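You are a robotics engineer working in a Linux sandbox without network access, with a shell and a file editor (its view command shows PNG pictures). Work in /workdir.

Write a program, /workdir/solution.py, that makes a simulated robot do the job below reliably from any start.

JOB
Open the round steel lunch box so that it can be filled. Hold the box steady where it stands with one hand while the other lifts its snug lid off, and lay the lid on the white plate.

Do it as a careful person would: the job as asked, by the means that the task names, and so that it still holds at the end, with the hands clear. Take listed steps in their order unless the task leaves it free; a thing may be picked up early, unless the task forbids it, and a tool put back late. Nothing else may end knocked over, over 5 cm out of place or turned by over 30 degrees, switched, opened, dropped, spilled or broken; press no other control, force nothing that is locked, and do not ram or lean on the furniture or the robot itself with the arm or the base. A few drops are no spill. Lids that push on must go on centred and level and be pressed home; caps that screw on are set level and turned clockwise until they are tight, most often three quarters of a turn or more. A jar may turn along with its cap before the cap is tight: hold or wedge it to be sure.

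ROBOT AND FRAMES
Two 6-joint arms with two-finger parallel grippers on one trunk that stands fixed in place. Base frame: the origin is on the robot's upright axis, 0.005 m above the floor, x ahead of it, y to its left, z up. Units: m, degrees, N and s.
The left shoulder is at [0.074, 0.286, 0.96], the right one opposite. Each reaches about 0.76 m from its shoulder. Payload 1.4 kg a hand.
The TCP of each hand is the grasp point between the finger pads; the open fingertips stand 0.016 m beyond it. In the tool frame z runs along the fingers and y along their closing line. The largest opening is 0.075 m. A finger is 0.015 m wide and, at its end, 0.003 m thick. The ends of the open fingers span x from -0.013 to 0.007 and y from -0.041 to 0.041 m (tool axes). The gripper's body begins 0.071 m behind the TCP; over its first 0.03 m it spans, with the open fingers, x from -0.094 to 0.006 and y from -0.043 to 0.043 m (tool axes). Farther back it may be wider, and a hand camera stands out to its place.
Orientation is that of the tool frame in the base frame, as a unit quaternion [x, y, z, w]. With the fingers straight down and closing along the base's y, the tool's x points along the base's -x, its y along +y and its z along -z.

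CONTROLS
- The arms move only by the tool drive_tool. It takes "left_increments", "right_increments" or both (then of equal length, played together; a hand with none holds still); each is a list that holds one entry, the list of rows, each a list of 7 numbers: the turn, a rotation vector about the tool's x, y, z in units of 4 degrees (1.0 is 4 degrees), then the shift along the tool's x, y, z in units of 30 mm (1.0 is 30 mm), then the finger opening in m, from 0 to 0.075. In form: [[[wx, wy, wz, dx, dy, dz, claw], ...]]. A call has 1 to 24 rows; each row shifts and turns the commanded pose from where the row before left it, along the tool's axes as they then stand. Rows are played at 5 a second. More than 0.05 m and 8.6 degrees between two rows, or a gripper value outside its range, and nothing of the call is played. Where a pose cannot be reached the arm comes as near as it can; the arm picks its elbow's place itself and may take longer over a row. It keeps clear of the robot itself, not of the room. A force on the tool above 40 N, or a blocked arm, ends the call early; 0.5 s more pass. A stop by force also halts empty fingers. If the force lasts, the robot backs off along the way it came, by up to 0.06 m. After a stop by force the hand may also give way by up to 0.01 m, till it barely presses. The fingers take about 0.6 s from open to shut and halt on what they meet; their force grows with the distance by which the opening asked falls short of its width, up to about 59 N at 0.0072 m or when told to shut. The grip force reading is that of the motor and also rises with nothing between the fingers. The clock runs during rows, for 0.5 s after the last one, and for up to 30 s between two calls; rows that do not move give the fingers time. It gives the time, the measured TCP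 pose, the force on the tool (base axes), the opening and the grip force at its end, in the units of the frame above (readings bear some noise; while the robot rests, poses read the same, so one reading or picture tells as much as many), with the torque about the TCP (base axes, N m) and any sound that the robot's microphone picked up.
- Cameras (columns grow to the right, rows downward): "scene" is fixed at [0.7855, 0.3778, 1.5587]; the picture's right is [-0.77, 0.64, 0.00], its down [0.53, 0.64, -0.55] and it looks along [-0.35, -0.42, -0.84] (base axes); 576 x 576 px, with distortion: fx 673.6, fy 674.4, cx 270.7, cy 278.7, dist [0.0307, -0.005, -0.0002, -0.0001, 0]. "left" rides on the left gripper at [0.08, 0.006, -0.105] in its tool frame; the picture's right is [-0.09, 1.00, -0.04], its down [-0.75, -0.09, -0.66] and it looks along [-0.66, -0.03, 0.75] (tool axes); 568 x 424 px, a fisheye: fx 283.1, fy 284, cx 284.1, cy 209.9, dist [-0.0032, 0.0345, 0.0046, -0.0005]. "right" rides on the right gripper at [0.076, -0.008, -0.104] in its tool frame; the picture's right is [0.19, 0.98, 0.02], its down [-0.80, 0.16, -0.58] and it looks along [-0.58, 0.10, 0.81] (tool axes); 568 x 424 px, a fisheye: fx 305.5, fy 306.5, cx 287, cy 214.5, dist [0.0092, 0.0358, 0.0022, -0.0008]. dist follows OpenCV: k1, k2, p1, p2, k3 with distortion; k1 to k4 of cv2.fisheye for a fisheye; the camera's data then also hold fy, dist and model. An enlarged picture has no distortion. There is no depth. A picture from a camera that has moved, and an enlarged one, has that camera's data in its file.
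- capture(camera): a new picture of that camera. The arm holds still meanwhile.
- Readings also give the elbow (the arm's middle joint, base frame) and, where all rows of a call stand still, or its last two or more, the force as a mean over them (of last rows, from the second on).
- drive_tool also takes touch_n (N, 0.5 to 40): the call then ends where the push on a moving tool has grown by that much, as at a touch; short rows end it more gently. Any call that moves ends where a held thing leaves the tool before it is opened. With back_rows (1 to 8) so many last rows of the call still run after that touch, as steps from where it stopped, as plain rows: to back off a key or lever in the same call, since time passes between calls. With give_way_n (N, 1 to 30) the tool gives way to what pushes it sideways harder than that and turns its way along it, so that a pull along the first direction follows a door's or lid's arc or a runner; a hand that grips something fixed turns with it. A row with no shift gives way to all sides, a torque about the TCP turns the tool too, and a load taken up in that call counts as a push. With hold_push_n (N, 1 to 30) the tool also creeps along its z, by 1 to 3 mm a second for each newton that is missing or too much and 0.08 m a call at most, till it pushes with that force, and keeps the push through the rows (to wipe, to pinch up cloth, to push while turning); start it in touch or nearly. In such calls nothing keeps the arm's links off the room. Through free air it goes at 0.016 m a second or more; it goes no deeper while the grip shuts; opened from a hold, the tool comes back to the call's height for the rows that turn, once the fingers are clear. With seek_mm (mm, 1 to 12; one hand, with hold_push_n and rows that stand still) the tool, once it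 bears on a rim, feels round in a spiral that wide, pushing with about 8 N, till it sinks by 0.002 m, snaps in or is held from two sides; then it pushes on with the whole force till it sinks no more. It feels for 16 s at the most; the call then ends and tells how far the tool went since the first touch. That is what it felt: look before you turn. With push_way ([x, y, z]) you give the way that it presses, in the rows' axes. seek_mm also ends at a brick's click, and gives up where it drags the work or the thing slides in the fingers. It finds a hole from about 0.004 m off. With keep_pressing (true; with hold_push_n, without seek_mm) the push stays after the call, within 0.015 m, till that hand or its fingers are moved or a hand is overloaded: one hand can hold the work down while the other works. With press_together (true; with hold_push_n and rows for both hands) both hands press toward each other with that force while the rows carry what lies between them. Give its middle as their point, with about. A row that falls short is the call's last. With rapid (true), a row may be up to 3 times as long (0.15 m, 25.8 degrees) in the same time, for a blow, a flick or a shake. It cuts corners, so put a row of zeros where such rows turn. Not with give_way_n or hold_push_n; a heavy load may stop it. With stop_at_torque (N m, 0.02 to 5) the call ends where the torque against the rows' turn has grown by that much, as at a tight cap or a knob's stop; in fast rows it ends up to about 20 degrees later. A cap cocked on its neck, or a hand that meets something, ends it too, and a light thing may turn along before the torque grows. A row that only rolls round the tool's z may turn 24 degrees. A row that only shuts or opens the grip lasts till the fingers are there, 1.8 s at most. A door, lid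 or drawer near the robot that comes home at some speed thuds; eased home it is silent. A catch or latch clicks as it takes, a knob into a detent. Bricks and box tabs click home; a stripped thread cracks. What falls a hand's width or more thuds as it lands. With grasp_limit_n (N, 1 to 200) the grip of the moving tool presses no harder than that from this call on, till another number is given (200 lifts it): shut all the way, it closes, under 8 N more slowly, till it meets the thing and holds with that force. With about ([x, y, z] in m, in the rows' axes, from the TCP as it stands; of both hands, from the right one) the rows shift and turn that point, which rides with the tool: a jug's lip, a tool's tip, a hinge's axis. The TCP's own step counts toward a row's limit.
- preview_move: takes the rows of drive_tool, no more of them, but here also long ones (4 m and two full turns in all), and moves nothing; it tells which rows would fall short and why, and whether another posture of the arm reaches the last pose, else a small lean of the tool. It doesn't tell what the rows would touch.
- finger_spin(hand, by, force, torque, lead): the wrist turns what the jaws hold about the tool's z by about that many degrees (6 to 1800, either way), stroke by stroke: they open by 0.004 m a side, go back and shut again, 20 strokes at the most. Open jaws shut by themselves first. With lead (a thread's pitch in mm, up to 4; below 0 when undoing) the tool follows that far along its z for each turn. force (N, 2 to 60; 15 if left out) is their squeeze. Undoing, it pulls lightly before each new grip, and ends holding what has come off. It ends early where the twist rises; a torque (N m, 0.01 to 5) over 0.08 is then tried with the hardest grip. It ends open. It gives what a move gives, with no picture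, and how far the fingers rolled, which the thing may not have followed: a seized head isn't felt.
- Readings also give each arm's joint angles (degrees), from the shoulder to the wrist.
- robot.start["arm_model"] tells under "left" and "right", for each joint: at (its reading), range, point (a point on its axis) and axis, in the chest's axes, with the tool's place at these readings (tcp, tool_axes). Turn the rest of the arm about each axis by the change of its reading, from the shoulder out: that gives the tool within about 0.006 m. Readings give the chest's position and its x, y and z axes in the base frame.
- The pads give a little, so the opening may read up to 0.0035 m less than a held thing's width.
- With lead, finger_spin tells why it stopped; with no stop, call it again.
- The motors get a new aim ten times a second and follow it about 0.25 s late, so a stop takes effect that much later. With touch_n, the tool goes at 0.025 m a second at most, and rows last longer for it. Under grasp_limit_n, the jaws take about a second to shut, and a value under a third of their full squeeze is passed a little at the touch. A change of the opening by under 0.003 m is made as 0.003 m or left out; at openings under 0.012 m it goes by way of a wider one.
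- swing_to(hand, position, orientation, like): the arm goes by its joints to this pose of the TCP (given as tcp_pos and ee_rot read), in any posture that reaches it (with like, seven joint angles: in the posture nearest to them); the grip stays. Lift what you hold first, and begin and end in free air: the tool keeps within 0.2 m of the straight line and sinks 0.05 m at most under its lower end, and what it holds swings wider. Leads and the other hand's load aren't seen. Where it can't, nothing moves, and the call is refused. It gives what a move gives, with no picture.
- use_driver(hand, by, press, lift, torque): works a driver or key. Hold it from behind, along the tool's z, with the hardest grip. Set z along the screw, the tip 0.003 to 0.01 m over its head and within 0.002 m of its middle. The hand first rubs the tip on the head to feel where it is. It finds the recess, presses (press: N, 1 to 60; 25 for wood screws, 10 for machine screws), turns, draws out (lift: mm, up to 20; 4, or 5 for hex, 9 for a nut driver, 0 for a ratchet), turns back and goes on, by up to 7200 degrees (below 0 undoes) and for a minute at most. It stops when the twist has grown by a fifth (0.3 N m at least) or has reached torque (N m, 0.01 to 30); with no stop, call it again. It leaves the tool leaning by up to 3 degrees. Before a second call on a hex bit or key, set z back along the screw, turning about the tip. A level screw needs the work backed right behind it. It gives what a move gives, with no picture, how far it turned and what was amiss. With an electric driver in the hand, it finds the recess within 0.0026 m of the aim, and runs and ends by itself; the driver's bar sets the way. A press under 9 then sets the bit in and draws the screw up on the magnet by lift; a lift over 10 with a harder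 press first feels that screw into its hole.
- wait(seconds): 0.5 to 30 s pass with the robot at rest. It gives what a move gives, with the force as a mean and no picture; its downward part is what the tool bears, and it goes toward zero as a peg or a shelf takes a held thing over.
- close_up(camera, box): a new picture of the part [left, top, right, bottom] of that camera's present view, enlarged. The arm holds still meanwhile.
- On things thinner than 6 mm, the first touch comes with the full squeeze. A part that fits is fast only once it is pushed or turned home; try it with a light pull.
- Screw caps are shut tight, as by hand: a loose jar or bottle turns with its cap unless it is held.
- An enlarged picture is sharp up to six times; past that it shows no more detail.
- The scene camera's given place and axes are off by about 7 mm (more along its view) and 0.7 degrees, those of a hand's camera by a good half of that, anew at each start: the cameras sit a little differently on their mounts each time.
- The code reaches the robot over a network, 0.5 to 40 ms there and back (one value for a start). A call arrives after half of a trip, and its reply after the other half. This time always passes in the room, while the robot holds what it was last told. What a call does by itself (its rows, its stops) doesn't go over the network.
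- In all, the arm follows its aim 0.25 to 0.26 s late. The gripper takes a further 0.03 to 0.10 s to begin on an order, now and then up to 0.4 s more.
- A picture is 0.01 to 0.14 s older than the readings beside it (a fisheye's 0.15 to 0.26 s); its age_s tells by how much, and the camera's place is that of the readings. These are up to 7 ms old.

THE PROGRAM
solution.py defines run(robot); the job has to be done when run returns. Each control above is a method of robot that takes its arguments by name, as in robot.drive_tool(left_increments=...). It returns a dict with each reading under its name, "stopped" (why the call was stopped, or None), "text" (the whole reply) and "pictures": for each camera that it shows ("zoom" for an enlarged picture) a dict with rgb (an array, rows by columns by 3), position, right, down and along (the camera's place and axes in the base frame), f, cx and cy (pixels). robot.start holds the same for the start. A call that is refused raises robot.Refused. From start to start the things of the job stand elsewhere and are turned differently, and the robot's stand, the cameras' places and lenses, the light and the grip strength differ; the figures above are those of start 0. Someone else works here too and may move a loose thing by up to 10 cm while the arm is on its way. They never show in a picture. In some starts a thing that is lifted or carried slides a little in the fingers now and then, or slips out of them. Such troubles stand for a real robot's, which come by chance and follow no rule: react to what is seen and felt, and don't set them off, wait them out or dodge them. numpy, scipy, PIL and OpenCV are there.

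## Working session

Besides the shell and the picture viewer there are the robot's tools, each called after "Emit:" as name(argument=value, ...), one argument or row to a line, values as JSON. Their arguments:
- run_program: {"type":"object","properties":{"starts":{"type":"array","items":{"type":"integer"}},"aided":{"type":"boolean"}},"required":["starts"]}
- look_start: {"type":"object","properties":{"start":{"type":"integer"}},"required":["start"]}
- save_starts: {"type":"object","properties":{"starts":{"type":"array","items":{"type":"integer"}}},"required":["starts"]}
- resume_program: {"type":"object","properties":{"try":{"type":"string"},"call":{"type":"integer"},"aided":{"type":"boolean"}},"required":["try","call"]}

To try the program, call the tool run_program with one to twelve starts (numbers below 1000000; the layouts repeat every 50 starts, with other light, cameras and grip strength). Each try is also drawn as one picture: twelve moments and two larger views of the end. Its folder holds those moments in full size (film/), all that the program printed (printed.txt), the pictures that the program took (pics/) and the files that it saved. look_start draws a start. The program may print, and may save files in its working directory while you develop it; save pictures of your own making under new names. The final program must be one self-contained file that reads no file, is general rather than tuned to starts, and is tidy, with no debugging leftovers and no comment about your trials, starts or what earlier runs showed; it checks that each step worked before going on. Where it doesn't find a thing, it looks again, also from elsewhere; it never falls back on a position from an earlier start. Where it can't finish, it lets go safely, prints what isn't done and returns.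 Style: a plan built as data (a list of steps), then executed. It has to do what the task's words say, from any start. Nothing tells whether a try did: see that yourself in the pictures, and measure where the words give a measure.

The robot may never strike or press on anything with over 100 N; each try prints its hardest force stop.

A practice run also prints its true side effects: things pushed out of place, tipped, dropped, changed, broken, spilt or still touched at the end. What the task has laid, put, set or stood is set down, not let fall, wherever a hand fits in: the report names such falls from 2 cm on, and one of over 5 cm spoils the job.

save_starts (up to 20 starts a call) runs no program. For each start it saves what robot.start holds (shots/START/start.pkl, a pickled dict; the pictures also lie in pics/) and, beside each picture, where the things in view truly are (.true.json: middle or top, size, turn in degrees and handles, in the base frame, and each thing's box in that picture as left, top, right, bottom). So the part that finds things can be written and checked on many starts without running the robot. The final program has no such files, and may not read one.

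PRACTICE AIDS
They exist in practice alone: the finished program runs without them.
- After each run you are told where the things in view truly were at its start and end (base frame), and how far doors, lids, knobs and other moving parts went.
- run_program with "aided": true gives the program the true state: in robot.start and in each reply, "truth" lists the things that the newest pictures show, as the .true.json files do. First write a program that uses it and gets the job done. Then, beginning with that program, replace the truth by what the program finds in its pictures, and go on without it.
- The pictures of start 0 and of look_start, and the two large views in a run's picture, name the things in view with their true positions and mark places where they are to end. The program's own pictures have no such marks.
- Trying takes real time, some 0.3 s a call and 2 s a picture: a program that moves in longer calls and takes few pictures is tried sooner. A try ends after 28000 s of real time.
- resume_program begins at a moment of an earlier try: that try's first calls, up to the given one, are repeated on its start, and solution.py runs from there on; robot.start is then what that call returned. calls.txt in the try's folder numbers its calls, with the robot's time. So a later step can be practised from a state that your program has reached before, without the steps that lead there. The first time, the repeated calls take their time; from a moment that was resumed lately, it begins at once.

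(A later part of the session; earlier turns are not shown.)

View /workdir/dev/ends.png

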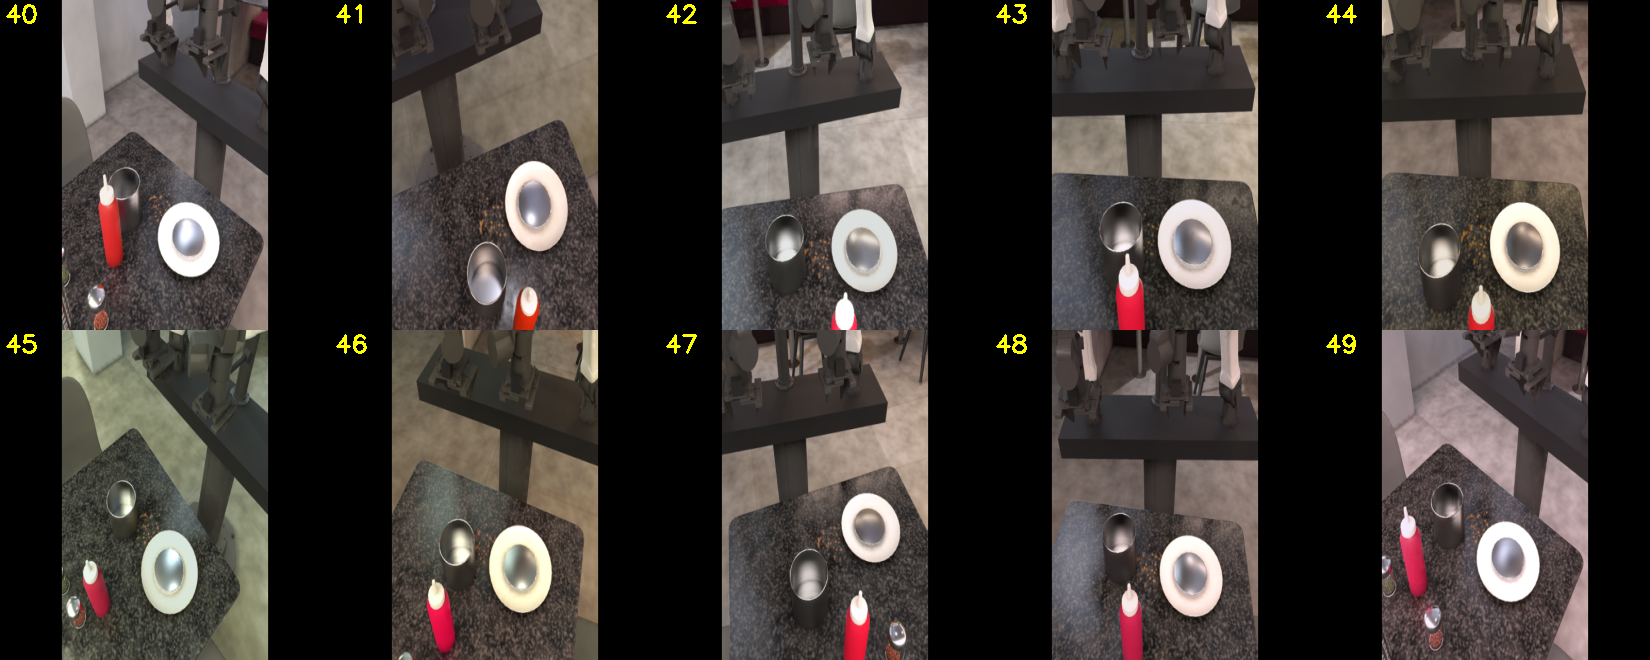

